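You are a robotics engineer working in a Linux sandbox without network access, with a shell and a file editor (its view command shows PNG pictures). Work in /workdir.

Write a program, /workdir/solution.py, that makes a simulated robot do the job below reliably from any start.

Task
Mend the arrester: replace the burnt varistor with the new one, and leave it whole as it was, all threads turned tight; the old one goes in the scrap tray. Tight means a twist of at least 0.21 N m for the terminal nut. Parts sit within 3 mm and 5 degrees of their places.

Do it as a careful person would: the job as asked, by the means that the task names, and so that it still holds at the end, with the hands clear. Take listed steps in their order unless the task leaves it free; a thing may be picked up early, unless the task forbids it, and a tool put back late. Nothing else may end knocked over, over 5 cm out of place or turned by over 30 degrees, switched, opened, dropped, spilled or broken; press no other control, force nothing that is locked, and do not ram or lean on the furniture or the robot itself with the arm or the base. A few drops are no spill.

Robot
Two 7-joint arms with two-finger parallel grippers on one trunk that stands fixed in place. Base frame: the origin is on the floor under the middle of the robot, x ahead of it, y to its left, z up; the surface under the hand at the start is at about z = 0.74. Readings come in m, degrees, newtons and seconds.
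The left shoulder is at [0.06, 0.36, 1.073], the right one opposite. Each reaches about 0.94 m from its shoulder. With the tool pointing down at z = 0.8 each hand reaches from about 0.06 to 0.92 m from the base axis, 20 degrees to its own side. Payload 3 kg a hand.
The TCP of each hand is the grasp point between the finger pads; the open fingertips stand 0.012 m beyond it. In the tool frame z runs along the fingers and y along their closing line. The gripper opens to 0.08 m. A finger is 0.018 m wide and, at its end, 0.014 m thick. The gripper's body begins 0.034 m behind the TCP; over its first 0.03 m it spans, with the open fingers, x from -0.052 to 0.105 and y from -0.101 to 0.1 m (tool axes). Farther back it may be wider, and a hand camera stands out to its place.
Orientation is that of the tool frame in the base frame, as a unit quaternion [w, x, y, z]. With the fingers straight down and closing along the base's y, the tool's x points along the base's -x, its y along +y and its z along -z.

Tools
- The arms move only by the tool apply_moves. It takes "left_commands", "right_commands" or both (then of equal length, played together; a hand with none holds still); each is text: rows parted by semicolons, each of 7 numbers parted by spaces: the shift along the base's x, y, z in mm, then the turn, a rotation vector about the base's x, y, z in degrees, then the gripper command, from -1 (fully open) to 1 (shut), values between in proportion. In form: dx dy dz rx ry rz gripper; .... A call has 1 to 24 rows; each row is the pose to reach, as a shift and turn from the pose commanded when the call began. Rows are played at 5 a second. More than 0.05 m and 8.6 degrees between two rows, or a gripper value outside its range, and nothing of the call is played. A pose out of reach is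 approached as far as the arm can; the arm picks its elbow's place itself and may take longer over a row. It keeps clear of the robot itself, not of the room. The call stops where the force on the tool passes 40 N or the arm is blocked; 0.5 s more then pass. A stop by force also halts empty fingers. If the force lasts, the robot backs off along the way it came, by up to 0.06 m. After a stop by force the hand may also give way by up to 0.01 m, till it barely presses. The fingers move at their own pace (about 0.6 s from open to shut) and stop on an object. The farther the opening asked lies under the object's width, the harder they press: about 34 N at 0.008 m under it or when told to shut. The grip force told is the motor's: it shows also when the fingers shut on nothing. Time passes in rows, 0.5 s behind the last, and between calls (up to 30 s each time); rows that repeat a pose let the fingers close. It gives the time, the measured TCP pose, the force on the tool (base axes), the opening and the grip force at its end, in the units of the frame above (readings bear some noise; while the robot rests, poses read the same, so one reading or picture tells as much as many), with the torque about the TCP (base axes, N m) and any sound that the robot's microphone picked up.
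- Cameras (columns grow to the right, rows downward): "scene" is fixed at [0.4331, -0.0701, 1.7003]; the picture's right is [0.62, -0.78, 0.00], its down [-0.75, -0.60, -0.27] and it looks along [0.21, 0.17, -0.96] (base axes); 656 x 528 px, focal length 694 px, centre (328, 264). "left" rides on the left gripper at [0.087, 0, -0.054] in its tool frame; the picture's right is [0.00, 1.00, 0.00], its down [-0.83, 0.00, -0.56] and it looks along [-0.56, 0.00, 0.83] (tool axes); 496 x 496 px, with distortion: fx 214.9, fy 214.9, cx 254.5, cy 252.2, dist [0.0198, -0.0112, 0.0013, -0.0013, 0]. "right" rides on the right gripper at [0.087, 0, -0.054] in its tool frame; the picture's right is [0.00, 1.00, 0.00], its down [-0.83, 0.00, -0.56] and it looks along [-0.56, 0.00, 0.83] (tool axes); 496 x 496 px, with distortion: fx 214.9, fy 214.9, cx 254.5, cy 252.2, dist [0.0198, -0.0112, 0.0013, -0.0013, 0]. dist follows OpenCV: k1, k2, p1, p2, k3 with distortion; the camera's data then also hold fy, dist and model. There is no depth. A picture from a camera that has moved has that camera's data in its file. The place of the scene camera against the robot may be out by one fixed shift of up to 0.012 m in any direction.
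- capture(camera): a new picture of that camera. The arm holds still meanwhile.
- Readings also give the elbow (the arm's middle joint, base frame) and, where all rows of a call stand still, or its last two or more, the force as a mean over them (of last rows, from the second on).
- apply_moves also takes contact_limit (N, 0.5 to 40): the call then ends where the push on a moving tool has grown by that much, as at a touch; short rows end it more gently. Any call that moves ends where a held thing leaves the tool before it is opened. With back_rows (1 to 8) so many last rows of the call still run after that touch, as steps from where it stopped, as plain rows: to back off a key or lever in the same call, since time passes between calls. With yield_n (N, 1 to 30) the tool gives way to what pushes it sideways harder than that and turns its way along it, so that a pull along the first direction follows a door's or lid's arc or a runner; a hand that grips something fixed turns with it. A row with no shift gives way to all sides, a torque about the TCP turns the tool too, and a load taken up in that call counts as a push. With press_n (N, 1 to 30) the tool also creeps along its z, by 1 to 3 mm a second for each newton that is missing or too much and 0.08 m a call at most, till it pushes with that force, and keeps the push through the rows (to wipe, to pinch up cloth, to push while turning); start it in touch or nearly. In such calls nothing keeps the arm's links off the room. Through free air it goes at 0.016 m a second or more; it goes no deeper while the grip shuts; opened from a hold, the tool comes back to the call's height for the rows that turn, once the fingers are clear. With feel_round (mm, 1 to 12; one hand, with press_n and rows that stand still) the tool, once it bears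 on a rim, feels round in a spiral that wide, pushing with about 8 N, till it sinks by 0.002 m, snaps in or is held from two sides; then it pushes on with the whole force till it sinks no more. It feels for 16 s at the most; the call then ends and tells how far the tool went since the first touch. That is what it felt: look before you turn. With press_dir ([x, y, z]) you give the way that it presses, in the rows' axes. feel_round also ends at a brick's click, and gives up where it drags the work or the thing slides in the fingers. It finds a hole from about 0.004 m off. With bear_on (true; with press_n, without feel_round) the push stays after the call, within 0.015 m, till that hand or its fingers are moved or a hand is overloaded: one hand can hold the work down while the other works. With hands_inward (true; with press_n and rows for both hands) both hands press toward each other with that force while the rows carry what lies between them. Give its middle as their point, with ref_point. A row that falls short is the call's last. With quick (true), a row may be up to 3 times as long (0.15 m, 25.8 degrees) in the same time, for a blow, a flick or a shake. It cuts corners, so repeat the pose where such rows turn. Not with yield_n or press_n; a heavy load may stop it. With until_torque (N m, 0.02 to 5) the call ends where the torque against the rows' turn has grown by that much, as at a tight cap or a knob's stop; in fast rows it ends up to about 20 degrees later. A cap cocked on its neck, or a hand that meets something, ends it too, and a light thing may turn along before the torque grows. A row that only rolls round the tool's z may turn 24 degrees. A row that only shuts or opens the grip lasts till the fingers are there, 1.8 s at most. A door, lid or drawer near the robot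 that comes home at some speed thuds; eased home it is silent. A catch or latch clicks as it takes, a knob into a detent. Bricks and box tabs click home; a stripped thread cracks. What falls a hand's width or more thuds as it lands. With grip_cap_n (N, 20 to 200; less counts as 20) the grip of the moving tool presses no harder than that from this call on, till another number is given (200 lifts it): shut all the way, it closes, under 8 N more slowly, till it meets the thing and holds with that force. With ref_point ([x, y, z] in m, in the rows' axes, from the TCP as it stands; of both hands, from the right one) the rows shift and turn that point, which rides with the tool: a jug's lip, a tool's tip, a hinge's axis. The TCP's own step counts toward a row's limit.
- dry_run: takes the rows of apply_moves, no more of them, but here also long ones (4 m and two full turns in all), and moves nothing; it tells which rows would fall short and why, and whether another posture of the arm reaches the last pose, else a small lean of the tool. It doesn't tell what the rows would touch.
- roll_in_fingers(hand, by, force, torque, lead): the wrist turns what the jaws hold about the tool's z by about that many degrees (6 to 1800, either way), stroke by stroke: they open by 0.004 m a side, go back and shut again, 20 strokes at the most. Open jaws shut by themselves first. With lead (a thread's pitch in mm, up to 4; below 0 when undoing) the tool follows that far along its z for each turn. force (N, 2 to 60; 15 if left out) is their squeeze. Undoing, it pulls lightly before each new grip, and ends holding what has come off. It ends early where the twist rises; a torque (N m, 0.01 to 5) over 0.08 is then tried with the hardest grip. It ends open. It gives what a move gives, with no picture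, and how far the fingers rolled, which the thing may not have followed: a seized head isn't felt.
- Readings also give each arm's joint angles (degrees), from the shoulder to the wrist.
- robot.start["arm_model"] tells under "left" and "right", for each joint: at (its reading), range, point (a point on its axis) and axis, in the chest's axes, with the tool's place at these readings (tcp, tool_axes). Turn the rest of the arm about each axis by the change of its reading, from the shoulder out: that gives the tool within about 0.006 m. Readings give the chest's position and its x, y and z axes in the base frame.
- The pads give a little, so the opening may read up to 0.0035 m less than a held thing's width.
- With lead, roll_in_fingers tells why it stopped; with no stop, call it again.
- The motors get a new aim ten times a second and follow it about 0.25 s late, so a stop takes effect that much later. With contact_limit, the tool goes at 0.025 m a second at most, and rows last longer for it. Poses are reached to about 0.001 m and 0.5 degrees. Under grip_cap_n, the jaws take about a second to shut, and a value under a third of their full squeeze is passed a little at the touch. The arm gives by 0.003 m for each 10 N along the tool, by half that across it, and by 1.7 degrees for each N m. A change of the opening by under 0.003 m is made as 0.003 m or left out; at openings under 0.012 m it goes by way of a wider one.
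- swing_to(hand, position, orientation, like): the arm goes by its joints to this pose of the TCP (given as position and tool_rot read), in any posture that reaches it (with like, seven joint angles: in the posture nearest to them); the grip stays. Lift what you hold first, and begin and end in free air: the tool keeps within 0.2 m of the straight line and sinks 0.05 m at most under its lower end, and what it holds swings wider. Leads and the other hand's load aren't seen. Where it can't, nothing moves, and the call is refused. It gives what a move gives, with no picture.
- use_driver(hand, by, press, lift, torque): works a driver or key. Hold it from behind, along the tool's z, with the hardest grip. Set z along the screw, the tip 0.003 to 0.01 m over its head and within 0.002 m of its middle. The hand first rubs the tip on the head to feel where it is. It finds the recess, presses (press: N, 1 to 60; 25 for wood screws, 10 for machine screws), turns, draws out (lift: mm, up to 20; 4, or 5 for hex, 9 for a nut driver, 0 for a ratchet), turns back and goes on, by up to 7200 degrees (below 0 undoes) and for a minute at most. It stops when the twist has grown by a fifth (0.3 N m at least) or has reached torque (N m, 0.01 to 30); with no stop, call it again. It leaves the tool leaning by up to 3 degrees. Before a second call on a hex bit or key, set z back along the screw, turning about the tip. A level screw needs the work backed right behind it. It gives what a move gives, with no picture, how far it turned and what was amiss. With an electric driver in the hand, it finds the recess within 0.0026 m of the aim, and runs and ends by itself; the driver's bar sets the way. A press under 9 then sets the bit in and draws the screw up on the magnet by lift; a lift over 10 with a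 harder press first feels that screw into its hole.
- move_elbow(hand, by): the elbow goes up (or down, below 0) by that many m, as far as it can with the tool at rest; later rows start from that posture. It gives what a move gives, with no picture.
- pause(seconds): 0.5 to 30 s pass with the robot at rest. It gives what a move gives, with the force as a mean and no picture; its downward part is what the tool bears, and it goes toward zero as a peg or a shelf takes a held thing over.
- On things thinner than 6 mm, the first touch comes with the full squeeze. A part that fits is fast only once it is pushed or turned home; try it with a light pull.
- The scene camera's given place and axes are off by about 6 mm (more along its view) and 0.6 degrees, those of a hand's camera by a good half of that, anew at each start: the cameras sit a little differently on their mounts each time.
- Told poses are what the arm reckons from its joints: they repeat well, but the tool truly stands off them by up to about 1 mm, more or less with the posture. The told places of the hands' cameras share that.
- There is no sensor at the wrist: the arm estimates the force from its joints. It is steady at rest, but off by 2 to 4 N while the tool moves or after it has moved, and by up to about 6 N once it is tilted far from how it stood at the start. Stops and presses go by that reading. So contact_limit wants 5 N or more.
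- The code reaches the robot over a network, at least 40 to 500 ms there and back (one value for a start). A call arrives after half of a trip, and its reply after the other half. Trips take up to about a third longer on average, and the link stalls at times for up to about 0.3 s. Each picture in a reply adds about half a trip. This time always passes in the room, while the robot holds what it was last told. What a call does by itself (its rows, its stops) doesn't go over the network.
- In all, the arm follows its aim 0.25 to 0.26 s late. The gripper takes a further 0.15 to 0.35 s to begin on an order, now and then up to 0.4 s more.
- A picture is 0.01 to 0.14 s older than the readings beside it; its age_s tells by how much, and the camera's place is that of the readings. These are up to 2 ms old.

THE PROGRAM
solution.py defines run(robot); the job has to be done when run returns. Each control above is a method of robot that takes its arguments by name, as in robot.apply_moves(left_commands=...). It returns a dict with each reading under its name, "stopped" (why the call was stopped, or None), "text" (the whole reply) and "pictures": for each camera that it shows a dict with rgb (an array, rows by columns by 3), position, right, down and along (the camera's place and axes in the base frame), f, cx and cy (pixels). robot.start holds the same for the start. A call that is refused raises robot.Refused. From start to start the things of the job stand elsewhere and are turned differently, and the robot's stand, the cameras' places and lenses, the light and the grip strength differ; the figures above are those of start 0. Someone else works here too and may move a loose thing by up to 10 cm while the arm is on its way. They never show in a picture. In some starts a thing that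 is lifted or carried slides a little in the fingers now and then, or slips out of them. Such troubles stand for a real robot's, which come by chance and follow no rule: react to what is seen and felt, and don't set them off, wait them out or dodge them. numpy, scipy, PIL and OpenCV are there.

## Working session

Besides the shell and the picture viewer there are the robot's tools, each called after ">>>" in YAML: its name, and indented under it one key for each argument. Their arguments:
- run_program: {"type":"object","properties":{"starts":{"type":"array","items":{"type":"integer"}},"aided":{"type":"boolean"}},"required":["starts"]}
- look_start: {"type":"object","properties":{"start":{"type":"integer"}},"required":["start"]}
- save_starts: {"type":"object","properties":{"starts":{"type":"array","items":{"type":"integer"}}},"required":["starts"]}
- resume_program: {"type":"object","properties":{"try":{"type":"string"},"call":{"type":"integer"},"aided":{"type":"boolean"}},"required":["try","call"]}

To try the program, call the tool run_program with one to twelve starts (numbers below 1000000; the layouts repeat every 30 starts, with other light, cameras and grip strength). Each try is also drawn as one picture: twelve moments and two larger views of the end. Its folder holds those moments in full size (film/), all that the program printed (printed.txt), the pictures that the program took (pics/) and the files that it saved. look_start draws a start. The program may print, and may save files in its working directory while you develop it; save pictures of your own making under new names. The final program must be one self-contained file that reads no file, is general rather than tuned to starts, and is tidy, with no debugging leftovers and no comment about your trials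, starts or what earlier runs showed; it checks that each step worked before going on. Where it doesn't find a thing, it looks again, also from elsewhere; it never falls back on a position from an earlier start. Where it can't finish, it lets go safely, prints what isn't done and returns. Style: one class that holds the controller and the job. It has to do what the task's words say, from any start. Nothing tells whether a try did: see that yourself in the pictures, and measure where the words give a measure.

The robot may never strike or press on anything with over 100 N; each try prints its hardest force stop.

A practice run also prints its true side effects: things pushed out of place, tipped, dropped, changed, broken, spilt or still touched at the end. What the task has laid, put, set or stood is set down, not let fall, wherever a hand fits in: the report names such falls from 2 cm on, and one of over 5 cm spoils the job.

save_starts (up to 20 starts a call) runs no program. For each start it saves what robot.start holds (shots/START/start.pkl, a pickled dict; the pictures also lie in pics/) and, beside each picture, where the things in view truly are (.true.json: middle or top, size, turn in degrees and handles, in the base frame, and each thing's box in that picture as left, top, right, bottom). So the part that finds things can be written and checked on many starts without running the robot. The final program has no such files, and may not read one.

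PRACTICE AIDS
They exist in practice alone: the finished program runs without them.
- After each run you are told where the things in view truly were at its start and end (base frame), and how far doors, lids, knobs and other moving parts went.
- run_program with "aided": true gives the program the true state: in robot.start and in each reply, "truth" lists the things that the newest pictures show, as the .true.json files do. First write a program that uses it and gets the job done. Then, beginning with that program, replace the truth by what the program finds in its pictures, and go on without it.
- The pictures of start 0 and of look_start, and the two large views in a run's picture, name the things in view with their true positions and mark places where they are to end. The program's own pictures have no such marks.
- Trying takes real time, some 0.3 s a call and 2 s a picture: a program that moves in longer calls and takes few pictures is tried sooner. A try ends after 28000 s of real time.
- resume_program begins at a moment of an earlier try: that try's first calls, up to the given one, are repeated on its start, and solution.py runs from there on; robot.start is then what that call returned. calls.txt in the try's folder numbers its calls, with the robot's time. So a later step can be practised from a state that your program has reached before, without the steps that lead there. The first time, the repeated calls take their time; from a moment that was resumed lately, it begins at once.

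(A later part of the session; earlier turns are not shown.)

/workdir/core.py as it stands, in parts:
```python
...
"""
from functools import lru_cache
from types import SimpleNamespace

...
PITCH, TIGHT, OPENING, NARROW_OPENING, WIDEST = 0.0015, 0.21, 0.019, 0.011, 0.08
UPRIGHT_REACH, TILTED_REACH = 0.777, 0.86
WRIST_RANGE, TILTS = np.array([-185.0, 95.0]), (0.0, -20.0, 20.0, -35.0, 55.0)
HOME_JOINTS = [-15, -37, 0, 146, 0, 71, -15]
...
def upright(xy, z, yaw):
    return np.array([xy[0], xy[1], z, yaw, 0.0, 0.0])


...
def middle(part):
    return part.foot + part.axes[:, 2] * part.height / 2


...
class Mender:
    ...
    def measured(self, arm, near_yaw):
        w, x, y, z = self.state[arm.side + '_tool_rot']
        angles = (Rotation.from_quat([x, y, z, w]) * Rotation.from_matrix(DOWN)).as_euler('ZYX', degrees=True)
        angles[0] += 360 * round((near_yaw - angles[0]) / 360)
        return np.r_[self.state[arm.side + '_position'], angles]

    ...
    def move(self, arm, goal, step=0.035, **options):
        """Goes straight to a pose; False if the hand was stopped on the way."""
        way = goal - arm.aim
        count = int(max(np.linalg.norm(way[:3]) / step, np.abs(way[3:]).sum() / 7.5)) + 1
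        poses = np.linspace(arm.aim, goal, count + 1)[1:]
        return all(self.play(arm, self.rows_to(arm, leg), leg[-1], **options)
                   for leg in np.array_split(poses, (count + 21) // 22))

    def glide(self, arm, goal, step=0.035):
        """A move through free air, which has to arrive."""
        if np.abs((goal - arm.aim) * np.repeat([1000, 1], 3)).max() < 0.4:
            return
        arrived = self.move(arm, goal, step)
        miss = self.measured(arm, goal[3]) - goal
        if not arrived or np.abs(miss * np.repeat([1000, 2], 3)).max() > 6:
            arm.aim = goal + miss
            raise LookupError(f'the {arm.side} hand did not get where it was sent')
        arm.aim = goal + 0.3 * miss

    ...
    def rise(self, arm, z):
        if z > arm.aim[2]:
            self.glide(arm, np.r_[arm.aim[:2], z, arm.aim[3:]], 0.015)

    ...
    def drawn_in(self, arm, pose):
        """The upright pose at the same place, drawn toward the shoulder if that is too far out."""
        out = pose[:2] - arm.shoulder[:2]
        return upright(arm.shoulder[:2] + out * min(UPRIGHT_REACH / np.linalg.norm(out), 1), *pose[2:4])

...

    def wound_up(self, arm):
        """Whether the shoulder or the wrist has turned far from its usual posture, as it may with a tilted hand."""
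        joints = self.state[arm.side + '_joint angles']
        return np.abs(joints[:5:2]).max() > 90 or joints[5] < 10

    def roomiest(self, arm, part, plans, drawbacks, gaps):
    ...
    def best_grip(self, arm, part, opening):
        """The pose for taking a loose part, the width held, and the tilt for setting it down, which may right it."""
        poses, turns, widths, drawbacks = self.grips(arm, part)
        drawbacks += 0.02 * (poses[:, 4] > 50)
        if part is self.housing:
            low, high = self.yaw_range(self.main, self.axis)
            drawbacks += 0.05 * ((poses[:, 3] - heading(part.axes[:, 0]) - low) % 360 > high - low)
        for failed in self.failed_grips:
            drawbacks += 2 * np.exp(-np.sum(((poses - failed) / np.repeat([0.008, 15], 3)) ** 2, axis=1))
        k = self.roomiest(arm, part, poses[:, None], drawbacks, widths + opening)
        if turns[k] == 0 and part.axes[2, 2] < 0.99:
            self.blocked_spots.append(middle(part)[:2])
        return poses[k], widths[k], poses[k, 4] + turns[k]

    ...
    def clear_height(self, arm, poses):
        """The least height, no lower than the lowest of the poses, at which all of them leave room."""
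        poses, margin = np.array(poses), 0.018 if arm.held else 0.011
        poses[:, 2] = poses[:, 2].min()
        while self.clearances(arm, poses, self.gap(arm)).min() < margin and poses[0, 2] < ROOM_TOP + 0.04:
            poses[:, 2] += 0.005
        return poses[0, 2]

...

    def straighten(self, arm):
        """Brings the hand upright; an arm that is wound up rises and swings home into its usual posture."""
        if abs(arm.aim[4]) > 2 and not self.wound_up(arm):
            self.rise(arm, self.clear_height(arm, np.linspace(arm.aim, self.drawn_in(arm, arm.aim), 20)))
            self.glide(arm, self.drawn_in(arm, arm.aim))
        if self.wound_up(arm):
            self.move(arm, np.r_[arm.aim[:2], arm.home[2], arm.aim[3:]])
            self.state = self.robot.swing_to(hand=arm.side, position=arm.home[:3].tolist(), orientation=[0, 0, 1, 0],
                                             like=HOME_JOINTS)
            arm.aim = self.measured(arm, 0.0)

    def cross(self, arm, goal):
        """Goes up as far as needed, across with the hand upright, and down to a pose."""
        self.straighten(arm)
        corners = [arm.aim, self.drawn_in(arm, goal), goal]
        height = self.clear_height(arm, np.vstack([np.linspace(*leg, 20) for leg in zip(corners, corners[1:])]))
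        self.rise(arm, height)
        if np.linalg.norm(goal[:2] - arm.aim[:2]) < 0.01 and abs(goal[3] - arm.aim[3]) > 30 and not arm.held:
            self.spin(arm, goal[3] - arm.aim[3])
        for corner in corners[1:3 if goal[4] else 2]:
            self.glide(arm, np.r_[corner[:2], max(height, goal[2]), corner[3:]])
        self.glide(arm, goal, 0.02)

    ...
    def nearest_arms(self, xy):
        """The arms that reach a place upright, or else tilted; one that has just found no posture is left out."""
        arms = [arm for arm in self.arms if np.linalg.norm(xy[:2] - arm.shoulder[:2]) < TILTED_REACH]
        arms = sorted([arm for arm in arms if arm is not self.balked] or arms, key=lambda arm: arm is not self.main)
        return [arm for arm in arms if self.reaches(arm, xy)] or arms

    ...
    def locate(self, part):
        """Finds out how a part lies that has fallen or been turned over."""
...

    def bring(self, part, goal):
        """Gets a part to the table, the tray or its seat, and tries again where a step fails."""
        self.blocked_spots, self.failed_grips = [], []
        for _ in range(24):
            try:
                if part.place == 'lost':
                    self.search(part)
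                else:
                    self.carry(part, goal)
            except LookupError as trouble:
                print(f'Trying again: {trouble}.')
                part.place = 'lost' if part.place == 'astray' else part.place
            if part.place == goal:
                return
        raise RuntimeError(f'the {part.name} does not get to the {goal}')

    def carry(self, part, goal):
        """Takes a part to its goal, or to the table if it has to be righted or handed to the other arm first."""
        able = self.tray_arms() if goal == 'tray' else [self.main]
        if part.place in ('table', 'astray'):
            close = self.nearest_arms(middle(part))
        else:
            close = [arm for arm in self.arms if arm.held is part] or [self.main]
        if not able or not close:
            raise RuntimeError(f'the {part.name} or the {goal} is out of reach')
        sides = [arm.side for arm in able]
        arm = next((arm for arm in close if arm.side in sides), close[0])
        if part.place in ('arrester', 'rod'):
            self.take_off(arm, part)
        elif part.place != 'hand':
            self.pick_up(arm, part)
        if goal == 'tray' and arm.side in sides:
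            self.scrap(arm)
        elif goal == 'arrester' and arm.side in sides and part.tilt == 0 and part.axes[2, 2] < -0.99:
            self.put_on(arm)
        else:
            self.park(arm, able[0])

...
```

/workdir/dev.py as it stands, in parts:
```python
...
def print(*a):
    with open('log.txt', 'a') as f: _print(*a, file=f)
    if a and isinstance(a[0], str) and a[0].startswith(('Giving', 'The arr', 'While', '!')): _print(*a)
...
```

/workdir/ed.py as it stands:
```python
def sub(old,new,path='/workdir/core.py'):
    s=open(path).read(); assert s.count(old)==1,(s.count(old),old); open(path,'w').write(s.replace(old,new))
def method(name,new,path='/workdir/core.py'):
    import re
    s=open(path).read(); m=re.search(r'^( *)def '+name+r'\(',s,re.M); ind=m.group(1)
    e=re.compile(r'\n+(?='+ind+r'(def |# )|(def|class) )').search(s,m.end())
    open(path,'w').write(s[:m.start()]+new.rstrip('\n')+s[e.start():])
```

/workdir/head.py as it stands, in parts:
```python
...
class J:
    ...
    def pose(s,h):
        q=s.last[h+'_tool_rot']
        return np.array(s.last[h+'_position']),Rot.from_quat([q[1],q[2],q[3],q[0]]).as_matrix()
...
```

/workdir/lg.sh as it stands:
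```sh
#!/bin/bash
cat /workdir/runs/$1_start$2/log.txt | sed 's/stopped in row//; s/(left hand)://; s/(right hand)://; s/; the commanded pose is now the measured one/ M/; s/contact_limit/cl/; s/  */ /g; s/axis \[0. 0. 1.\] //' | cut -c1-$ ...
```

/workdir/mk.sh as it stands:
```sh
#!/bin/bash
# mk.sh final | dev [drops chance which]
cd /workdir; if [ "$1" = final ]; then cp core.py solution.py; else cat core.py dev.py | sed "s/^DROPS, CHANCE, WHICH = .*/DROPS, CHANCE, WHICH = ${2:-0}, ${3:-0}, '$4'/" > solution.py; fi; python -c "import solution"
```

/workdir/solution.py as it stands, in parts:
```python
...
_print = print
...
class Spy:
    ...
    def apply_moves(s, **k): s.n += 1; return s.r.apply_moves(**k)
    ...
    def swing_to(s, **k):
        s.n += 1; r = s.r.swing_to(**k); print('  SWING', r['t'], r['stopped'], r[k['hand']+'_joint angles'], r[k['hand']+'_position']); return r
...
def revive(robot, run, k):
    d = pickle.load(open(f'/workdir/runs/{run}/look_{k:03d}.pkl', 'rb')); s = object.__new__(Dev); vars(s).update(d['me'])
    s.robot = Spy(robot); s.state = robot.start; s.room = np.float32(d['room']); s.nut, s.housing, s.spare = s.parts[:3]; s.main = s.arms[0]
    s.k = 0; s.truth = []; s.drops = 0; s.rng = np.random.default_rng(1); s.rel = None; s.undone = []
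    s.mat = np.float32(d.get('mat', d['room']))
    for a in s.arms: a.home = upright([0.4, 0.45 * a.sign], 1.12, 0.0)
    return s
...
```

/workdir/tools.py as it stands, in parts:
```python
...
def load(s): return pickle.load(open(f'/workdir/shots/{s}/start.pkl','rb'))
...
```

```bash
cd /workdir && python - <<'P'
from ed import *
method('wound_up', '''    def wound_up(self, arm):
        """Whether the arm has left its usual posture, as it may with a tilted hand, and is apt to jam."""
        joints = self.state[arm.side + '_joint angles']
        return np.abs(joints[:5:2]).max() > 90 or joints[3] < 30 or joints[5] < 10
''')
method('straighten', '''    def unwind(self, arm):
        """Raises an arm that is wound up and, if that does not help, swings it home into its usual posture."""
        if self.wound_up(arm):
            self.move(arm, np.r_[arm.aim[:2], arm.home[2], arm.aim[3:]])
            arm.aim = self.measured(arm, arm.aim[3])
        if self.wound_up(arm):
            with suppress(self.robot.Refused):
                self.state = self.robot.swing_to(hand=arm.side, position=arm.home[:3].tolist(),
                                                 orientation=[0, 0, 1, 0], like=HOME_JOINTS)
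                arm.aim = self.measured(arm, 0.0)
''')
sub('''        self.straighten(arm)
''','''        self.unwind(arm)
        if abs(arm.aim[4]) > 2:
            self.rise(arm, self.clear_height(arm, np.linspace(arm.aim, self.drawn_in(arm, arm.aim), 20)))
            self.glide(arm, self.drawn_in(arm, arm.aim))
            self.unwind(arm)
''')
sub('from functools import lru_cache\n','from contextlib import suppress\nfrom functools import lru_cache\n')
sub('''            arm.aim = goal + miss
            raise''','''            arm.aim, self.balked = goal + miss, arm
            raise''')
sub('''one that has just found no posture is left out."""''','''one that has just failed to get there is left out."""''')
sub("drawbacks += 2 * np.exp(-np.sum(((poses - failed)","drawbacks += 5 * np.exp(-np.sum(((poses - failed)")
sub('''        if part.place in ('table', 'astray'):
            close = self.nearest_arms(middle(part))
''','''        if part.place in ('table', 'astray'):
            self.make_room(part)
            close = self.nearest_arms(middle(part))
''')
sub('''    def bring(self, part, goal):''','''    def make_room(self, part):
        """Parks the housing elsewhere if it stands too close to a loose part for the hand."""
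        apart = np.linalg.norm(middle(part)[:2] - middle(self.housing)[:2])
        if part is not self.housing and self.housing.place == 'table' and apart < 0.085:
            self.bring(self.housing, 'table')

    def bring(self, part, goal):''')
P
awk 'length>120' core.py
./mk.sh dev && cat >> solution.py <<'P'
def run(robot):
    t = robot.start['t']
    run_, k = ('038_start27', 29) if t > 320 else ('038_start41', 25) if t > 260 else ('038_start16', 13)
    s = revive(robot, run_, k); arm = s.arms[0]
    if k == 29:
        part = s.housing; s.examine = None; del s.examine
        arm.aim = s.measured(arm, arm.aim[3]); s.state = robot.apply_moves(left_commands='0 0 0 0 0 0 -1'); s.locate(part); s.bring(part, 'table')
    elif k == 25:
        part = s.parts[-1]; arm.aim = s.measured(arm, arm.aim[3]); s.locate(part); s.bring(part, 'arrester'); s.bring(s.housing, 'arrester')
    else:
        part = s.parts[-1]; arm.aim = s.measured(arm, arm.aim[3]); part.place = 'lost'
        d = [pickle.load(open(f'/workdir/runs/{run_}/look_{j:03d}.pkl', 'rb')) for j in (1, 2, 3)]
        s.first_views = [SimpleNamespace(**x['view'], rgb=np.float32(x['raw'])/255) for x in d]
        s.bring(part, 'arrester' if 0 else 'table'); s.carry(part, 'table')
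    _print(open('log.txt').read())
P
sed -n '162,165p' runs/038_start27/calls.txt; sed -n '172,175p' runs/038_start41/calls.txt; sed -n '111,114p' runs/038_start16/calls.txt
```

```text
162 296.9 s apply_moves
163 298.0 s apply_moves
164 298.1 s capture
165 309.7 s dry_run
172 273.7 s apply_moves
173 275.3 s apply_moves
174 275.4 s capture
175 276.4 s dry_run
111 185.2 s capture
112 187.3 s apply_moves
113 187.4 s capture
114 191.7 s apply_moves
```

>>> resume_program:
  try: "038_start41"
  call: 174
  aided: true

```text
start 41: the program ran to its end; ended at 372 s after 64 calls; force stops 0; side effects: none; picture: runs/039_start41/film.png
truly, at the start (base frame, m): varistor middle [0.608, 0.145, 0.751], turned 50.0 degrees; arrester housing middle [0.65, 0.03, 0.815], turned -90.0 degrees; terminal nut middle [0.65, 0.03, 0.876], turned -90.0 degrees; scrap tray top [0.599, -0.157, 0.743], turned -121.0 degrees; scrap tray middle [0.599, -0.157, 0.757], turned -121.0 degrees; tail resistor middle [0.655, -0.37, 0.787], turned -75.0 degrees; blue capacitor middle [0.74, -0.37, 0.787], turned -102.0 degrees; spark guard middle [0.67, 0.465, 0.824], turned -90.0 degrees; dome nut middle [0.53, 0.43, 0.752], turned -90.0 degrees; connecting cup middle [0.57, -0.37, 0.757], turned -98.0 degrees; support insulator middle [0.74, -0.45, 0.787], turned -82.0 degrees; connecting cup middle [0.655, -0.45, 0.757], turned -105.0 degrees; dome nut middle [0.53, 0.505, 0.752], turned -90.0 degrees; leaflet middle [0.899, 0.065, 0.873], turned -82.0 degrees; connecting cup middle [0.57, -0.45, 0.757], turned -70.0 degrees
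truly, at the end (base frame, m): arrester housing middle [0.65, 0.03, 0.815], turned -90.0 degrees; terminal nut middle [0.691, 0.16, 0.749], turned 151.0 degrees; burnt varistor middle [0.6, -0.159, 0.754], turned -60.0 degrees; scrap tray top [0.599, -0.157, 0.743], turned -121.0 degrees; scrap tray middle [0.599, -0.157, 0.757], turned -121.0 degrees; leaflet middle [0.899, 0.065, 0.873], turned -82.0 degrees; connecting cup middle [0.57, -0.45, 0.757], turned -70.0 degrees; connecting cup middle [0.57, -0.37, 0.757], turned -98.0 degrees; connecting cup middle [0.57, -0.53, 0.757], turned -90.0 degrees; tail resistor middle [0.655, -0.37, 0.787], turned -75.0 degrees; blue capacitor middle [0.74, -0.37, 0.787], turned -102.0 degrees; spark guard middle [0.67, 0.465, 0.824], turned -90.0 degrees; connecting cup middle [0.655, -0.45, 0.757], turned -105.0 degrees
[13 289s] examine#4 left varistor [564.6  16.2 750.9] [('0/-82', 0.85, 135), ('105/153', 0.46, 2)] err [-0.4  0.2 -0.1] tilt 0 yaw 120
[13 289s] == carry varistor table -> arrester
[13 289s] == carry housing table -> table
[13 289s] grip left [ 520.  -10.  834. -210.    0.    0.] w 47 then 0 room 50.0
[16 292s] measure#5 housing True [519.8  -9.6 791.5] 0/-138 score 0.8 err [-0.2  0.4  0.5] tilt 0 yaw 40
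[19 297s] measure#6 housing True [519.7  -9.9 791.5] 0/-138 score 0.7 err [-0.3  0.1  0.5] tilt 0 yaw 40
[20 299s] grasp left housing [ 519.9   -9.9  834.  -209.5   -0.    -0. ] gap 0.047 N 42.2
[21 300s] rest at [ 540.  170.  834. -189.    0.    0.] room 71.0
[25 307s]   play {'contact_limit': 7} [ 540.7  170.   833.6 -189.6    0.2   -0. ] F [-0.5, 0.2, -1.8] gap 0.047 stopped in row 12 (left hand): touch; line
[28 309s] measure#7 housing True [540.5 169.6 791.5] 0/-161 score 0.76 err [ 0.5 -0.4  0.5] tilt 0 yaw 60
[28 309s] grip left [565.  16. 756.   0.   0.   0.] w 30 then 0 room 15.0
[33 318s] measure#8 varistor True [564.3  16.3 751. ] 0/0 score 0.94 err [-0.7  0.3  0. ] tilt 0 yaw 120
[35 322s] measure#9 varistor True [564.3  16.5 751. ] 0/0 score 0.73 err [-0.7  0.5  0. ] tilt 0 yaw 120
[37 324s] grasp left varistor [564.4  16.4 756.    0.4   0.   -0. ] gap 0.0298 N 41.8
[45 338s] on rod#10 varistor -0.7 score 0.86 err [-0.5 -0.4  0. ] tilt 0 yaw 120
[45 338s] == carry housing table -> arrester
[45 338s] grip left [540. 170. 834. -30.   0.   0.] w 47 then 0 room 71.0
[50 343s] measure#11 housing True [539.7 169.7 791.5] 0/-161 score 0.84 err [-0.3 -0.3  0.5] tilt 0 yaw 60
[53 347s] measure#12 housing True [539.8 169.7 791.5] 0/-161 score 0.78 err [-0.2 -0.3  0.5] tilt 0 yaw 60
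[54 350s] grasp left housing [539.8 169.7 834.  -29.5   0.1   0.1] gap 0.047 N 41.9
[60 369s]   play {'contact_limit': 7} [ 649.3   29.8  858.5 -179.5    0.1    0. ] F [0.2, 2.1, -2.0] gap 0.047 stopped in row 15 (left hand): touch; line
[64 372s] on rod#13 housing -0.5 score 0.77 err [-0.5 -0.4  0.5] tilt 0 yaw -90
```

>>> resume_program:
  try: "038_start16"
  call: 113
  aided: true

```text
start 16: the program crashed; ended at 709 s after 254 calls; force stops 0; side effects: none; picture: runs/040_start16/film.png
truly, at the start (base frame, m): varistor middle [0.411, 0.021, 0.751], turned -23.0 degrees; arrester housing middle [0.45, 0.13, 0.815], turned -90.0 degrees; terminal nut middle [0.45, 0.13, 0.876], turned -90.0 degrees; scrap tray top [0.502, -0.042, 0.743], turned -94.0 degrees; blue capacitor middle [0.54, -0.27, 0.787], turned -102.0 degrees; leaflet middle [0.704, 0.262, 0.873], turned -98.0 degrees; spark guard middle [0.47, 0.565, 0.824], turned -90.0 degrees; tail resistor middle [0.455, -0.27, 0.787], turned -75.0 degrees; support insulator middle [0.54, -0.35, 0.787], turned -82.0 degrees; scrap tray middle [0.502, -0.042, 0.757], turned -94.0 degrees; dome nut middle [0.33, 0.53, 0.752], turned -90.0 degrees; connecting cup middle [0.455, -0.35, 0.757], turned -105.0 degrees; connecting cup middle [0.37, -0.27, 0.757], turned -98.0 degrees; yellow capacitor middle [0.54, -0.43, 0.787], turned -95.0 degrees
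truly, at the end (base frame, m): varistor middle [0.45, 0.13, 0.783], turned -90.0 degrees; varistor middle [0.45, 0.13, 0.805], turned -90.0 degrees; varistor middle [0.411, 0.021, 0.751], turned -23.0 degrees; varistor middle [0.293, 0.338, 0.751], turned -144.0 degrees; arrester housing middle [0.319, 0.129, 0.791], turned -40.0 degrees; terminal nut middle [0.44, 0.269, 0.749], turned -160.0 degrees; burnt varistor middle [0.45, 0.13, 0.827], turned -90.0 degrees; scrap tray top [0.502, -0.042, 0.743], turned -94.0 degrees; dome nut middle [0.33, 0.53, 0.752], turned -90.0 degrees; spark guard middle [0.47, 0.565, 0.824], turned -90.0 degrees; yellow capacitor middle [0.54, -0.43, 0.787], turned -95.0 degrees; connecting cup middle [0.37, -0.43, 0.757], turned -90.0 degrees; connecting cup middle [0.455, -0.43, 0.757], turned -80.0 degrees; support insulator middle [0.54, -0.35, 0.787], turned -82.0 degrees; connecting cup middle [0.37, -0.35, 0.757], turned -70.0 degrees; connecting cup middle [0.455, -0.35, 0.757], turned -105.0 degrees
Traceback (most recent call last):
  File "solution.py", line 1454, in run
    s.bring(part, 'arrester' if 0 else 'table'); s.carry(part, 'table')
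    ~~~~~~~^^^^^^^^^^^^^^^^^^^^^^^^^^^^^^^^^^^^
  File "solution.py", line 1405, in bring
    return super().bring(part, goal)
           ~~~~~~~~~~~~~^^^^^^^^^^^^
  File "solution.py", line 1166, in bring
    raise RuntimeError(f'the {part.name} does not get to the {goal}')
RuntimeError: the varistor does not get to the table
```

```bash
cd /workdir && ./lg.sh 040 16 200 | head -24; ./lg.sh 040 16 200 | grep -c "Trying"; ./lg.sh 040 16 200 | grep Trying | sort | uniq -c
```

```text
[6 195s] sighting#3 varistor [0.29 0.34] 0.98 err [ 2.4 1.4 -1. ] tilt 180 yaw -144
[9 208s] GLIDE [ 295.4 339.4 1048. 246.4 0. 0. ] miss [ 10.2 -78.8 7.1 -24.5 -0.1 0.1] [64.2, 22.0, 5.0, 90.9, -2.1, 67.4, -152.2]
[9 208s] examine#3 right varistor [295.4 339.4 751. ] [] err [2.4 1.4 0. ] tilt 180 yaw -144
Trying again: the right hand did not get where it was sent.
[18 222s] sighting#6 varistor [0.3 0.34] 0.98 err [ 3.4 -0.3 -1. ] tilt 180 yaw -144
[19 227s] GLIDE [296.4 337.7 903. 79.6 0. 0. ] miss [ 13. -19.9 7.1 -1.7 0.1 0.1] [-47.4, -98.3, 79.8, 173.8, 80.7, 99.5, 36.6]
[19 227s] examine#6 left varistor [296.4 337.7 751. ] [] err [ 3.4 -0.3 0. ] tilt 180 yaw -144
Trying again: the left hand did not get where it was sent.
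[25 235s] sighting#9 varistor [0.3 0.34] 0.95 err [ 4.2 1.3 -1. ] tilt 180 yaw -144
[28 248s] GLIDE [ 297.2 339.3 1048. 246.3 0. 0. ] miss [ 25.6 -191.4 17.4 -59.8 0.3 0.1] [4.7, 8.6, 60.3, 113.8, -8.8, 62.2, -117.5]
[28 248s] examine#9 right varistor [297.2 339.3 751. ] [] err [4.2 1.3 0. ] tilt 180 yaw -144
Trying again: the right hand did not get where it was sent.
[37 262s] sighting#12 varistor [0.3 0.34] 0.96 err [ 2.9 0.5 -1. ] tilt 180 yaw -144
[39 268s] GLIDE [295.9 338.5 903. 79.8 0. 0. ] miss [ 14.8 -24.6 12.2 -2.3 -0. -0.2] [-45.5, -91.8, 76.8, 173.7, 77.2, 93.1, 38.2]
[39 268s] examine#12 left varistor [295.9 338.5 751. ] [] err [2.9 0.5 0. ] tilt 180 yaw -144
Trying again: the left hand did not get where it was sent.
[45 277s] sighting#15 varistor [0.3 0.34] 0.95 err [ 4.2 0.9 -1. ] tilt 180 yaw -144
[48 288s] GLIDE [ 297.2 338.9 1043. 246.3 0. 0. ] miss [ 21.9 -172.3 17.6 -54.1 -0. 0.1] [4.6, 15.2, 63.5, 110.5, -15.3, 63.5, -117.9]
[48 288s] examine#15 right varistor [297.2 338.9 751. ] [] err [4.2 0.9 0. ] tilt 180 yaw -144
Trying again: the right hand did not get where it was sent.
[56 301s] sighting#18 varistor [0.3 0.34] 0.96 err [ 3.5 -0.4 -1. ] tilt 180 yaw -144
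 SWING 306.3 None [-14.6, -37.4, -0.2, 146.6, 0.0, 70.8, -14.9] [0.3999, 0.4496, 1.1194]
[60 310s] GLIDE [296.5 337.6 838. 79.6 0. 0. ] miss [ 2.1 0.1 108.7 0.1 0.2 0.6] [-51.6, -98.7, 69.1, 173.7, 69.8, 101.4, 34.1]
[60 310s] examine#18 left varistor [296.5 337.6 751. ] [] err [ 3.5 -0.4 0. ] tilt 180 yaw -144
24
     12 Trying again: the left hand did not get where it was sent.
     12 Trying again: the right hand did not get where it was sent.
```

```bash
cd /workdir && python - <<'P'
from ed import *
method('drawn_in','''    def upright_near(self, arm, pose):
        """The upright pose at the same place, or at the nearest one that is at a fit distance from the shoulder."""
        out = pose[:2] - arm.shoulder[:2]
        distance = np.linalg.norm(out)
        return upright(arm.shoulder[:2] + out * np.clip(distance, *UPRIGHT_REACH) / distance, *pose[2:4])
''')
sub('UPRIGHT_REACH, TILTED_REACH = 0.777, 0.86','UPRIGHT_REACH, TILTED_REACH = (0.315, 0.777), 0.86')
s=open('core.py').read().replace('self.drawn_in(','self.upright_near('); open('core.py','w').write(s)
P
awk 'length>120' core.py; grep -n "drawn_in\|UPRIGHT_REACH" core.py dev.py
./mk.sh dev && cat >> solution.py <<'P'
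def run(robot):
    run_ = '038_start16'; s = revive(robot, run_, 13); arm = s.arms[0]
    part = s.parts[-1]; arm.aim = s.measured(arm, arm.aim[3]); part.place = 'lost'
    d = [pickle.load(open(f'/workdir/runs/{run_}/look_{j:03d}.pkl', 'rb')) for j in (1, 2, 3)]
    s.first_views = [SimpleNamespace(**x['view'], rgb=np.float32(x['raw'])/255) for x in d]
    try:
        s.bring(part, 'table'); s.bring(part, 'arrester')
    except RuntimeError as e: print(e)
    _print(open('log.txt').read()[:5000])
P
```

```text
core.py:26:UPRIGHT_REACH, TILTED_REACH = (0.315, 0.777), 0.86
core.py:507:        return upright(arm.shoulder[:2] + out * np.clip(distance, *UPRIGHT_REACH) / distance, *pose[2:4])
```

>>> resume_program:
  try: "038_start16"
  call: 113
  aided: true

```text
start 16: the program ran to its end; ended at 318 s after 84 calls; force stops 0; side effects: none; picture: runs/041_start16/film.png
truly, at the start (base frame, m): varistor middle [0.411, 0.021, 0.751], turned -23.0 degrees; arrester housing middle [0.45, 0.13, 0.815], turned -90.0 degrees; terminal nut middle [0.45, 0.13, 0.876], turned -90.0 degrees; scrap tray top [0.502, -0.042, 0.743], turned -94.0 degrees; blue capacitor middle [0.54, -0.27, 0.787], turned -102.0 degrees; leaflet middle [0.704, 0.262, 0.873], turned -98.0 degrees; spark guard middle [0.47, 0.565, 0.824], turned -90.0 degrees; tail resistor middle [0.455, -0.27, 0.787], turned -75.0 degrees; support insulator middle [0.54, -0.35, 0.787], turned -82.0 degrees; scrap tray middle [0.502, -0.042, 0.757], turned -94.0 degrees; dome nut middle [0.33, 0.53, 0.752], turned -90.0 degrees; connecting cup middle [0.455, -0.35, 0.757], turned -105.0 degrees; connecting cup middle [0.37, -0.27, 0.757], turned -98.0 degrees; yellow capacitor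 middle [0.54, -0.43, 0.787], turned -95.0 degrees
truly, at the end (base frame, m): varistor middle [0.45, 0.13, 0.783], turned -90.0 degrees; varistor middle [0.45, 0.13, 0.805], turned -90.0 degrees; varistor middle [0.411, 0.021, 0.751], turned -23.0 degrees; varistor middle [0.45, 0.13, 0.849], turned -153.0 degrees; arrester housing middle [0.319, 0.129, 0.791], turned -40.0 degrees; terminal nut middle [0.44, 0.269, 0.749], turned -160.0 degrees; burnt varistor middle [0.45, 0.13, 0.827], turned -90.0 degrees; scrap tray top [0.502, -0.042, 0.743], turned -94.0 degrees; scrap tray middle [0.502, -0.042, 0.757], turned -94.0 degrees; leaflet middle [0.704, 0.262, 0.873], turned -98.0 degrees; yellow capacitor middle [0.54, -0.43, 0.787], turned -95.0 degrees; connecting cup middle [0.37, -0.43, 0.757], turned -90.0 degrees; connecting cup middle [0.455, -0.43, 0.757], turned -80.0 degrees; support insulator middle [0.54, -0.35, 0.787], turned -82.0 degrees; connecting cup middle [0.37, -0.35, 0.757], turned -70.0 degrees; connecting cup middle [0.455, -0.35, 0.757], turned -105.0 degrees
[6 195s] sighting#3 varistor [0.29 0.34] 0.99 err [ 1.5  1.5 -1. ] tilt 180 yaw -144
[9 208s]   GLIDE [ 294.5  339.5 1048.   246.5    0.     0. ] miss [ 11.  -80.9   7.1 -25.1  -0.2   0.2] [64.3, 21.6, 4.8, 91.4, -1.9, 67.3, -151.9]
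[9 208s] examine#3 right varistor [294.5 339.5 751. ] [] err [1.5 1.5 0. ] tilt 180 yaw -144
Trying again: the right hand did not get where it was sent.
[17 223s] tray#6 True [0.494, -0.044] [0.502, -0.042, 0.757]
[17 223s] sighting#6 varistor [0.3  0.34] 0.94 err [ 4.1  0.7 -1. ] tilt 180 yaw -144
[32 243s] examine#10 left varistor [292.2 338.4 749.5] [('6/-3', 0.7, 168), ('96/42', 0.29, -75)] err [-0.8  0.4 -1.5] tilt 180 yaw -144
[32 243s] == carry varistor table -> arrester
[33 243s] grip left [ 292.  338.  759. -150.  -20.    0.] w 30 then -20 room 18.0
[39 254s] measure#11 varistor True [294.2 338.3 751. ] 0/0 score 0.78 err [1.2 0.3 0. ] tilt 180 yaw -144
[42 257s] measure#12 varistor True [293.9 338.1 751. ] 0/0 score 0.78 err [0.9 0.1 0. ] tilt 180 yaw -144
[43 259s] grasp left varistor [ 294.1  338.3  759.  -150.2  -20.1   -0. ] gap 0.0293 N 32.6
[45 260s] rest at [ 640.  -80.  759. -160.  -20.    0.] room 42.0
[52 275s]   play {'contact_limit': 7} [ 641.6  -80.   758.5 -160.1  -19.9    0.1] F [1.3, 1.0, 0.3] gap 0.0289 stopped in row 13 (left hand): touch; line
[68 292s] examine#16 left varistor [640.5 -79.8 750.6] [('1/37', 0.78, 187), ('89/59', 0.32, -47)] err [ 0.5  0.2 -0.4] tilt 180 yaw -154
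[68 292s] == carry varistor table -> arrester
[68 292s] grip left [ 641.  -80.  756. -182.    0.    0.] w 30 then 0 room 34.0
[72 296s] measure#17 varistor True [641.  -79.7 751. ] 0/0 score 0.63 err [1.  0.3 0. ] tilt 180 yaw -154
[75 301s] measure#18 varistor True [640.7 -79.7 751. ] 0/0 score 0.65 err [0.7 0.3 0. ] tilt 180 yaw -154
[76 303s] grasp left varistor [ 641.1  -80.   756.  -182.2    0.    -0.1] gap 0.0296 N 32.9
[80 315s]   play {'contact_limit': 7} [ 451.   130.1  854.1 -182.2   -0.1    0.2] F [1.9, 0.0, -1.0] gap 0.0296 stopped in row 21 (left hand): touch; line
[84 318s] on rod#19 varistor -0.6 score 0.68 err [ 0.2 -0.1  0. ] tilt 180 yaw -153
```

```bash
cd /workdir && cp core.py core_v6c.py && ./mk.sh dev 2 0.4 ''
```

```text
(no output)
```

>>> run_program:
  starts: [27,19,16,41,3,10,21,25]
  aided: true

```text
start 27: the program ran to its end; ended at 1964 s after 9760 calls; force stops 0; side effects: arr nut is still touched; picture: runs/042_start27/film.png
truly, at the start (base frame, m): varistor middle [0.64, 0.219, 0.751], turned -147.0 degrees; arrester housing middle [0.55, 0.13, 0.815], turned -90.0 degrees; terminal nut middle [0.55, 0.13, 0.876], turned -90.0 degrees; scrap tray top [0.474, -0.033, 0.743], turned -84.0 degrees; spark guard middle [0.57, 0.565, 0.824], turned -90.0 degrees; dome nut middle [0.43, 0.53, 0.752], turned -90.0 degrees; dome nut middle [0.43, 0.605, 0.752], turned -90.0 degrees; tail resistor middle [0.555, -0.27, 0.787], turned -75.0 degrees; blue capacitor middle [0.64, -0.27, 0.787], turned -102.0 degrees; leaflet middle [0.801, 0.045, 0.873], turned -90.0 degrees; scrap tray middle [0.474, -0.033, 0.757], turned -84.0 degrees
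truly, at the end (base frame, m): varistor middle [0.64, 0.219, 0.751], turned -147.0 degrees; arrester housing middle [0.55, 0.13, 0.815], turned -90.0 degrees; terminal nut middle [0.399, 0.347, 1.085], turned -93.0 degrees; scrap tray top [0.474, -0.033, 0.743], turned -84.0 degrees; connecting cup middle [0.47, -0.43, 0.757], turned -90.0 degrees; dome nut middle [0.43, 0.53, 0.752], turned -90.0 degrees; connecting cup middle [0.47, -0.35, 0.757], turned -70.0 degrees; connecting cup middle [0.555, -0.43, 0.757], turned -80.0 degrees; connecting cup middle [0.555, -0.35, 0.757], turned -105.0 degrees; tail resistor middle [0.555, -0.27, 0.787], turned -75.0 degrees; yellow capacitor middle [0.64, -0.43, 0.787], turned -95.0 degrees; connecting cup middle [0.47, -0.27, 0.757], turned -98.0 degrees; support insulator middle [0.64, -0.35, 0.787], turned -82.0 degrees
Giving up: the nut does not get to the table. Not done: open the arrester, scrap the burnt varistor, fit the new varistor, close the arrester, tighten the nut.
While letting go: the left arm has no posture for this.
While withdrawing: the left hand did not get where it was sent.

start 19: the program ran to its end; ended at 774 s after 477 calls; force stops 0; side effects: none; picture: runs/042_start19/film.png
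truly, at the start (base frame, m): varistor middle [0.625, 0.23, 0.751], turned 62.0 degrees; arrester housing middle [0.6, 0.08, 0.815], turned -90.0 degrees; terminal nut middle [0.6, 0.08, 0.876], turned -90.0 degrees; scrap tray top [0.638, -0.08, 0.743], turned -107.0 degrees; spark guard middle [0.62, 0.515, 0.824], turned -90.0 degrees; scrap tray middle [0.638, -0.08, 0.757], turned -107.0 degrees; leaflet middle [0.846, -0.01, 0.873], turned -91.0 degrees; blue capacitor middle [0.69, -0.32, 0.787], turned -102.0 degrees; tail resistor middle [0.605, -0.32, 0.787], turned -75.0 degrees; dome nut middle [0.48, 0.48, 0.752], turned -90.0 degrees; connecting cup middle [0.52, -0.32, 0.757], turned -98.0 degrees; support insulator middle [0.69, -0.4, 0.787], turned -82.0 degrees
truly, at the end (base frame, m): arrester housing middle [0.6, 0.079, 0.815], turned -91.0 degrees; terminal nut middle [0.6, 0.08, 0.876], turned 19.0 degrees; burnt varistor middle [0.639, -0.081, 0.754], turned 80.0 degrees; scrap tray top [0.639, -0.08, 0.743], turned -107.0 degrees; dome nut middle [0.48, 0.48, 0.752], turned -90.0 degrees; connecting cup middle [0.52, -0.48, 0.757], turned -90.0 degrees; connecting cup middle [0.52, -0.4, 0.757], turned -70.0 degrees; connecting cup middle [0.52, -0.32, 0.757], turned -98.0 degrees; tail resistor middle [0.605, -0.32, 0.787], turned -75.0 degrees; connecting cup middle [0.605, -0.48, 0.757], turned -80.0 degrees; connecting cup middle [0.605, -0.4, 0.757], turned -105.0 degrees; yellow capacitor middle [0.69, -0.48, 0.787], turned -95.0 degrees; support insulator middle [0.69, -0.4, 0.787], turned -82.0 degrees
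The arrester is mended.

start 16: the program ran to its end; ended at 1262 s after 12694 calls; force stops 0; side effects: arr housing is still touched; picture: runs/042_start16/film.png
truly, at the start (base frame, m): varistor middle [0.411, 0.021, 0.751], turned -23.0 degrees; arrester housing middle [0.45, 0.13, 0.815], turned -90.0 degrees; terminal nut middle [0.45, 0.13, 0.876], turned -90.0 degrees; scrap tray top [0.502, -0.042, 0.743], turned -94.0 degrees; blue capacitor middle [0.54, -0.27, 0.787], turned -102.0 degrees; leaflet middle [0.704, 0.262, 0.873], turned -98.0 degrees; spark guard middle [0.47, 0.565, 0.824], turned -90.0 degrees; tail resistor middle [0.455, -0.27, 0.787], turned -75.0 degrees; support insulator middle [0.54, -0.35, 0.787], turned -82.0 degrees; scrap tray middle [0.502, -0.042, 0.757], turned -94.0 degrees; dome nut middle [0.33, 0.53, 0.752], turned -90.0 degrees; connecting cup middle [0.455, -0.35, 0.757], turned -105.0 degrees; connecting cup middle [0.37, -0.27, 0.757], turned -98.0 degrees; yellow capacitor middle [0.54, -0.43, 0.787], turned -95.0 degrees
truly, at the end (base frame, m): varistor middle [0.45, 0.13, 0.783], turned -90.0 degrees; varistor middle [0.45, 0.13, 0.805], turned -90.0 degrees; varistor middle [0.451, 0.13, 0.827], turned -23.0 degrees; arrester housing middle [0.32, -0.093, 1.028], turned 78.0 degrees; burnt varistor middle [0.501, -0.042, 0.754], turned -130.0 degrees; scrap tray top [0.502, -0.042, 0.743], turned -94.0 degrees; connecting cup middle [0.37, -0.27, 0.757], turned -98.0 degrees; scrap tray middle [0.502, -0.042, 0.757], turned -94.0 degrees; tail resistor middle [0.455, -0.27, 0.787], turned -75.0 degrees; yellow capacitor middle [0.54, -0.43, 0.787], turned -95.0 degrees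; connecting cup middle [0.37, -0.43, 0.757], turned -90.0 degrees; connecting cup middle [0.455, -0.43, 0.757], turned -80.0 degrees; support insulator middle [0.54, -0.35, 0.787], turned -82.0 degrees; connecting cup middle [0.37, -0.35, 0.757], turned -70.0 degrees; connecting cup middle [0.455, -0.35, 0.757], turned -105.0 degrees; blue capacitor middle [0.54, -0.27, 0.787], turned -102.0 degrees
Giving up: the housing does not get to the arrester. Not done: close the arrester, tighten the nut.
While letting go: the left arm has no posture for this.
While withdrawing: the left hand did not get where it was sent.

start 41: the program ran to its end; ended at 580 s after 361 calls; force stops 0; side effects: none; picture: runs/042_start41/film.png
truly, at the start (base frame, m): varistor middle [0.608, 0.145, 0.751], turned 50.0 degrees; arrester housing middle [0.65, 0.03, 0.815], turned -90.0 degrees; terminal nut middle [0.65, 0.03, 0.876], turned -90.0 degrees; scrap tray top [0.599, -0.157, 0.743], turned -121.0 degrees; scrap tray middle [0.599, -0.157, 0.757], turned -121.0 degrees; tail resistor middle [0.655, -0.37, 0.787], turned -75.0 degrees; blue capacitor middle [0.74, -0.37, 0.787], turned -102.0 degrees; spark guard middle [0.67, 0.465, 0.824], turned -90.0 degrees; dome nut middle [0.53, 0.43, 0.752], turned -90.0 degrees; connecting cup middle [0.57, -0.37, 0.757], turned -98.0 degrees; support insulator middle [0.74, -0.45, 0.787], turned -82.0 degrees; connecting cup middle [0.655, -0.45, 0.757], turned -105.0 degrees; dome nut middle [0.53, 0.505, 0.752], turned -90.0 degrees; leaflet middle [0.899, 0.065, 0.873], turned -82.0 degrees; connecting cup middle [0.57, -0.45, 0.757], turned -70.0 degrees
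truly, at the end (base frame, m): arrester housing middle [0.649, 0.029, 0.815], turned -90.0 degrees; terminal nut middle [0.65, 0.03, 0.876], turned 100.0 degrees; burnt varistor middle [0.599, -0.158, 0.754], turned -150.0 degrees; scrap tray top [0.6, -0.157, 0.743], turned -121.0 degrees; dome nut middle [0.53, 0.43, 0.752], turned -90.0 degrees; spark guard middle [0.67, 0.465, 0.824], turned -90.0 degrees; connecting cup middle [0.57, -0.45, 0.757], turned -70.0 degrees; connecting cup middle [0.57, -0.37, 0.757], turned -98.0 degrees; connecting cup middle [0.57, -0.53, 0.757], turned -90.0 degrees; tail resistor middle [0.655, -0.37, 0.787], turned -75.0 degrees; connecting cup middle [0.655, -0.45, 0.757], turned -105.0 degrees
The arrester is mended.

start 3: the program ran to its end; ended at 593 s after 276 calls; force stops 0; side effects: none; picture: runs/042_start3/film.png
truly, at the start (base frame, m): varistor middle [0.585, 0.133, 0.751], turned 119.0 degrees; arrester housing middle [0.7, 0.18, 0.815], turned -90.0 degrees; terminal nut middle [0.7, 0.18, 0.876], turned -90.0 degrees; scrap tray top [0.699, -0.037, 0.743], turned -79.0 degrees; connecting cup middle [0.62, -0.22, 0.757], turned -98.0 degrees; scrap tray middle [0.699, -0.037, 0.757], turned -79.0 degrees
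truly, at the end (base frame, m): varistor middle [0.7, 0.18, 0.783], turned -90.0 degrees; varistor middle [0.7, 0.18, 0.805], turned -90.0 degrees; varistor middle [0.585, 0.133, 0.751], turned 119.0 degrees; varistor middle [0.7, 0.18, 0.849], turned -90.0 degrees; arrester housing middle [0.639, 0.279, 0.795], turned -88.0 degrees; terminal nut middle [0.53, 0.391, 0.749], turned -30.0 degrees; burnt varistor middle [0.7, 0.18, 0.827], turned -90.0 degrees; scrap tray top [0.699, -0.037, 0.743], turned -79.0 degrees; dome nut middle [0.58, 0.58, 0.752], turned -90.0 degrees; connecting cup middle [0.62, -0.38, 0.757], turned -90.0 degrees
Giving up: the housing is nowhere to be seen. Not done: open the arrester, scrap the burnt varistor, fit the new varistor, close the arrester, tighten the nut.

start 10: the program ran to its end; ended at 601 s after 376 calls; force stops 0; side effects: none; picture: runs/042_start10/film.png
truly, at the start (base frame, m): varistor middle [0.538, 0.207, 0.751], turned -99.0 degrees; arrester housing middle [0.7, 0.13, 0.815], turned -90.0 degrees; terminal nut middle [0.7, 0.13, 0.876], turned -90.0 degrees; scrap tray top [0.621, -0.087, 0.743], turned -95.0 degrees; scrap tray middle [0.621, -0.087, 0.757], turned -95.0 degrees; tail resistor middle [0.705, -0.27, 0.787], turned -75.0 degrees; dome nut middle [0.58, 0.53, 0.752], turned -90.0 degrees; connecting cup middle [0.62, -0.27, 0.757], turned -98.0 degrees
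truly, at the end (base frame, m): arrester housing middle [0.7, 0.13, 0.815], turned -90.0 degrees; terminal nut middle [0.7, 0.13, 0.876], turned -106.0 degrees; burnt varistor middle [0.62, -0.091, 0.754], turned 10.0 degrees; scrap tray top [0.621, -0.087, 0.743], turned -95.0 degrees; connecting cup middle [0.62, -0.43, 0.757], turned -90.0 degrees; dome nut middle [0.58, 0.605, 0.752], turned -90.0 degrees; connecting cup middle [0.62, -0.35, 0.757], turned -70.0 degrees; spark guard middle [0.72, 0.565, 0.824], turned -90.0 degrees
The arrester is mended.

start 21: the program ran to its end; ended at 887 s after 465 calls; force stops 0; side effects: none; picture: runs/042_start21/film.png
truly, at the start (base frame, m): varistor middle [0.72, 0.32, 0.751], turned 27.0 degrees; arrester housing middle [0.7, 0.18, 0.815], turned -90.0 degrees; terminal nut middle [0.7, 0.18, 0.876], turned -90.0 degrees; scrap tray top [0.606, 0.008, 0.743], turned -78.0 degrees; tail resistor middle [0.705, -0.22, 0.787], turned -75.0 degrees; blue capacitor middle [0.79, -0.22, 0.787], turned -102.0 degrees; connecting cup middle [0.62, -0.22, 0.757], turned -98.0 degrees; scrap tray middle [0.606, 0.008, 0.757], turned -78.0 degrees; support insulator middle [0.79, -0.3, 0.787], turned -82.0 degrees; connecting cup middle [0.705, -0.3, 0.757], turned -105.0 degrees; connecting cup middle [0.62, -0.3, 0.757], turned -70.0 degrees; yellow capacitor middle [0.79, -0.38, 0.787], turned -95.0 degrees; connecting cup middle [0.705, -0.38, 0.757], turned -80.0 degrees; connecting cup middle [0.62, -0.38, 0.757], turned -90.0 degrees
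truly, at the end (base frame, m): arrester housing middle [0.7, 0.18, 0.815], turned -100.0 degrees; terminal nut middle [0.7, 0.18, 0.876], turned -75.0 degrees; burnt varistor middle [0.607, 0.008, 0.754], turned 0.0 degrees; scrap tray top [0.606, 0.008, 0.743], turned -78.0 degrees; connecting cup middle [0.62, -0.38, 0.757], turned -90.0 degrees
The arrester is mended.

start 25: the program ran to its end; ended at 785 s after 475 calls; force stops 0; side effects: none; picture: runs/042_start25/film.png
truly, at the start (base frame, m): varistor middle [0.643, 0.215, 0.751], turned -82.0 degrees; arrester housing middle [0.65, 0.03, 0.815], turned -90.0 degrees; terminal nut middle [0.65, 0.03, 0.876], turned -90.0 degrees; scrap tray top [0.593, -0.203, 0.743], turned -101.0 degrees; scrap tray middle [0.593, -0.203, 0.757], turned -101.0 degrees; tail resistor middle [0.655, -0.37, 0.787], turned -75.0 degrees; spark guard middle [0.67, 0.465, 0.824], turned -90.0 degrees; blue capacitor middle [0.74, -0.37, 0.787], turned -102.0 degrees; connecting cup middle [0.57, -0.37, 0.757], turned -98.0 degrees; dome nut middle [0.53, 0.43, 0.752], turned -90.0 degrees; support insulator middle [0.74, -0.45, 0.787], turned -82.0 degrees; connecting cup middle [0.57, -0.45, 0.757], turned -70.0 degrees; connecting cup middle [0.655, -0.45, 0.757], turned -105.0 degrees; dome nut middle [0.53, 0.505, 0.752], turned -90.0 degrees
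truly, at the end (base frame, m): arrester housing middle [0.65, 0.029, 0.815], turned -60.0 degrees; terminal nut middle [0.65, 0.03, 0.876], turned 86.0 degrees; burnt varistor middle [0.589, -0.205, 0.754], turned -69.0 degrees; scrap tray top [0.593, -0.203, 0.743], turned -101.0 degrees; connecting cup middle [0.57, -0.45, 0.757], turned -70.0 degrees; connecting cup middle [0.57, -0.37, 0.757], turned -98.0 degrees; connecting cup middle [0.57, -0.53, 0.757], turned -90.0 degrees; tail resistor middle [0.655, -0.37, 0.787], turned -75.0 degrees; connecting cup middle [0.655, -0.45, 0.757], turned -105.0 degrees
The arrester is mended.
```

```bash
cd /workdir; ./lg.sh 042 27 200 | awk '/DROP/{c++} c>=1' | head -24; ./lg.sh 042 27 200 | tail -7; echo =====; ./lg.sh 042 16 200 | grep -B14 -m1 -A4 "no posture"; ./lg.sh 042 16 200 | tail -5
```

```text
[71 132s] DROP nut [514. 246. 880. 70. -40. 0.]
[72 134s] SOUND ['heard: thud']
Trying again: the nut slipped out of the fingers.
 SWING 146.1 None [-14.3, -37.3, -0.4, 146.4, -0.3, 71.0, -14.6] [0.4002, 0.4498, 1.1202]
[85 156s] sighting#10 nut [0.59 0.46] 0.97 err [-1.5 2. 1. ] tilt 180 yaw -44
[97 173s] examine#14 left nut [595. 460.9 749.4] [('177/-43', 0.65, 108), ('1/167', 0.75, 85)] err [-0. -0.1 0.4] tilt 180 yaw -44
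[97 173s] == carry nut astray -> table
[98 173s] grip left [595. 458. 759. -94. 55. 0.] w 31 then -33 room -14.0
[105 192s] grasp left nut [594.8 457.9 759.2 -94.1 55.1 -0. ] gap 0.0309 N 35.9
[109 193s] rest at [ 420. 349. 759. -184. -33. 0.] room 22.0
[115 210s] play {'cl': 7} [ 419.3 349. 759.7 -184.2 -33.1 0.1] F [-2.7, -1.7, 2.2] gap 0.0309 12 touch; line
[135 242s] examine#18 left nut [409.8 347. 756.4] [('90/177', 0.7, 115), ('91/-4', 0.59, 63)] err [0.8 0. 0.4] tilt 90 yaw -94
[135 242s] == carry nut astray -> table
[136 242s] grip left [400. 348. 760. -3. -35. 0.] w 31 then 55 room 31.0
[143 263s] grasp left nut [399.9 347.4 759.8 -3.1 -35.1 0. ] gap 0.0312 N 36.1
[145 264s] rest at [ 419. 367. 759. -103. 55. 0.] room 72.0
[148 270s] GLIDE [ 388.3 347.8 1089.3 -3. 0. 0. ] miss [ 0.3 0.3 0.2 -0. -35.5 0. ] [18.4, -34.4, -8.2, 147.1, 163.4, -32.6, -161.6]
Trying again: the left hand did not get where it was sent.
[148 270s] == carry nut hand -> table
Trying again: the left arm has no posture for this.
[606 270s] == carry nut hand -> table
Trying again: the left arm has no posture for this.
[1064 270s] == carry nut hand -> table
Trying again: the left arm has no posture for this.
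[8850 270s] == carry nut hand -> table
Trying again: the left arm has no posture for this.
Giving up: the nut does not get to the table. Not done: open the arrester, scrap the burnt varistor, fit the new varistor, close the arrester, tighten the nut.
While letting go: the left arm has no posture for this.
[9760 1964s] GLIDE [ 389.6 347.6 1090.3 -3. 0. 0. ] miss [ -0.2 0.2 -1.7 0. -35.5 0. ] [18.5, -34.2, -8.3, 147.0, 163.4, -32.5, -161.5]
While withdrawing: the left hand did not get where it was sent.
joints [-102. -72. -17. 85. -29. -33. -198.] [ 32. 27. 119. 165. 163. 97. 95.]
=====
[306 487s] examine#55 left housing [291.1 -10.6 771.3] [('88/147', 0.53, 84), ('85/-40', 0.29, -180)] err [ 0.1 0.4 -0.7] tilt 90 yaw 57
[306 487s] == carry housing astray -> arrester
[306 487s] grip left [256. 13. 773. -33. 0. 0.] w 47 then 0 room 61.0
[311 516s] grasp left housing [255.6 12.8 772.7 -33.2 0. 0.1] gap 0.046 N 33.4
[313 517s] rest at [291. -83. 776. -23. 0. 0.] room 62.0
[317 524s] play {'cl': 7} [291.2 -83.6 772.8 -23.4 -0.4 -0. ] F [1.0, 0.1, -2.7] gap 0.046 13 touch; line
[331 537s] examine#59 left housing [ 329.5 -100.4 770.5] [('87/156', 0.51, 76), ('88/-22', 0.24, -282)] err [-0.5 -0.4 -1.5] tilt 90 yaw 67
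[331 537s] == carry housing astray -> arrester
[332 537s] grip left [291. -83. 772. -24. -35. 0.] w 47 then 52 room 67.0
[338 570s] grasp left housing [291.1 -82.8 772.4 -24.4 -34.9 -0. ] gap 0.046 N 32.7
[340 571s] rest at [ 290. 90. 834. -154. 52. 0.] room 76.0
[343 576s] GLIDE [ 280.3 -76.7 1029.9 -24.3 0. 0. ] miss [ 1.4 0.6 -1.2 -0.5 -35. -0.5] [140.4, 18.1, -70.3, 118.0, 163.8, -32.6, -118.4]
Trying again: the left hand did not get where it was sent.
[343 576s] == carry housing hand -> arrester
Trying again: the left arm has no posture for this.
[1029 576s] == carry housing hand -> arrester
Trying again: the left arm has no posture for this.
[1715 576s] == carry housing hand -> arrester
Trying again: the left arm has no posture for this.
While letting go: the left arm has no posture for this.
[12692 1261s] SLID housing [-35.2 0.5 24.7] -> [-30.6 -0.2 30.4] tilt 82 at [ 282. -76. 1037. -25. -35. -1.]
[12694 1262s] GLIDE [ 281.7 -75.5 1037. -24.6 0. 0. ] miss [ 0.3 0.7 -1.2 0. -35.2 -1.3] [142.2, 16.8, -71.8, 118.3, 162.3, -32.9, -117.3]
While withdrawing: the left hand did not get where it was sent.
joints [ -86. -39. -72. 84. -76. -33. -188.] [142. 62. 121. 166. 164. 72. 103.]
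```

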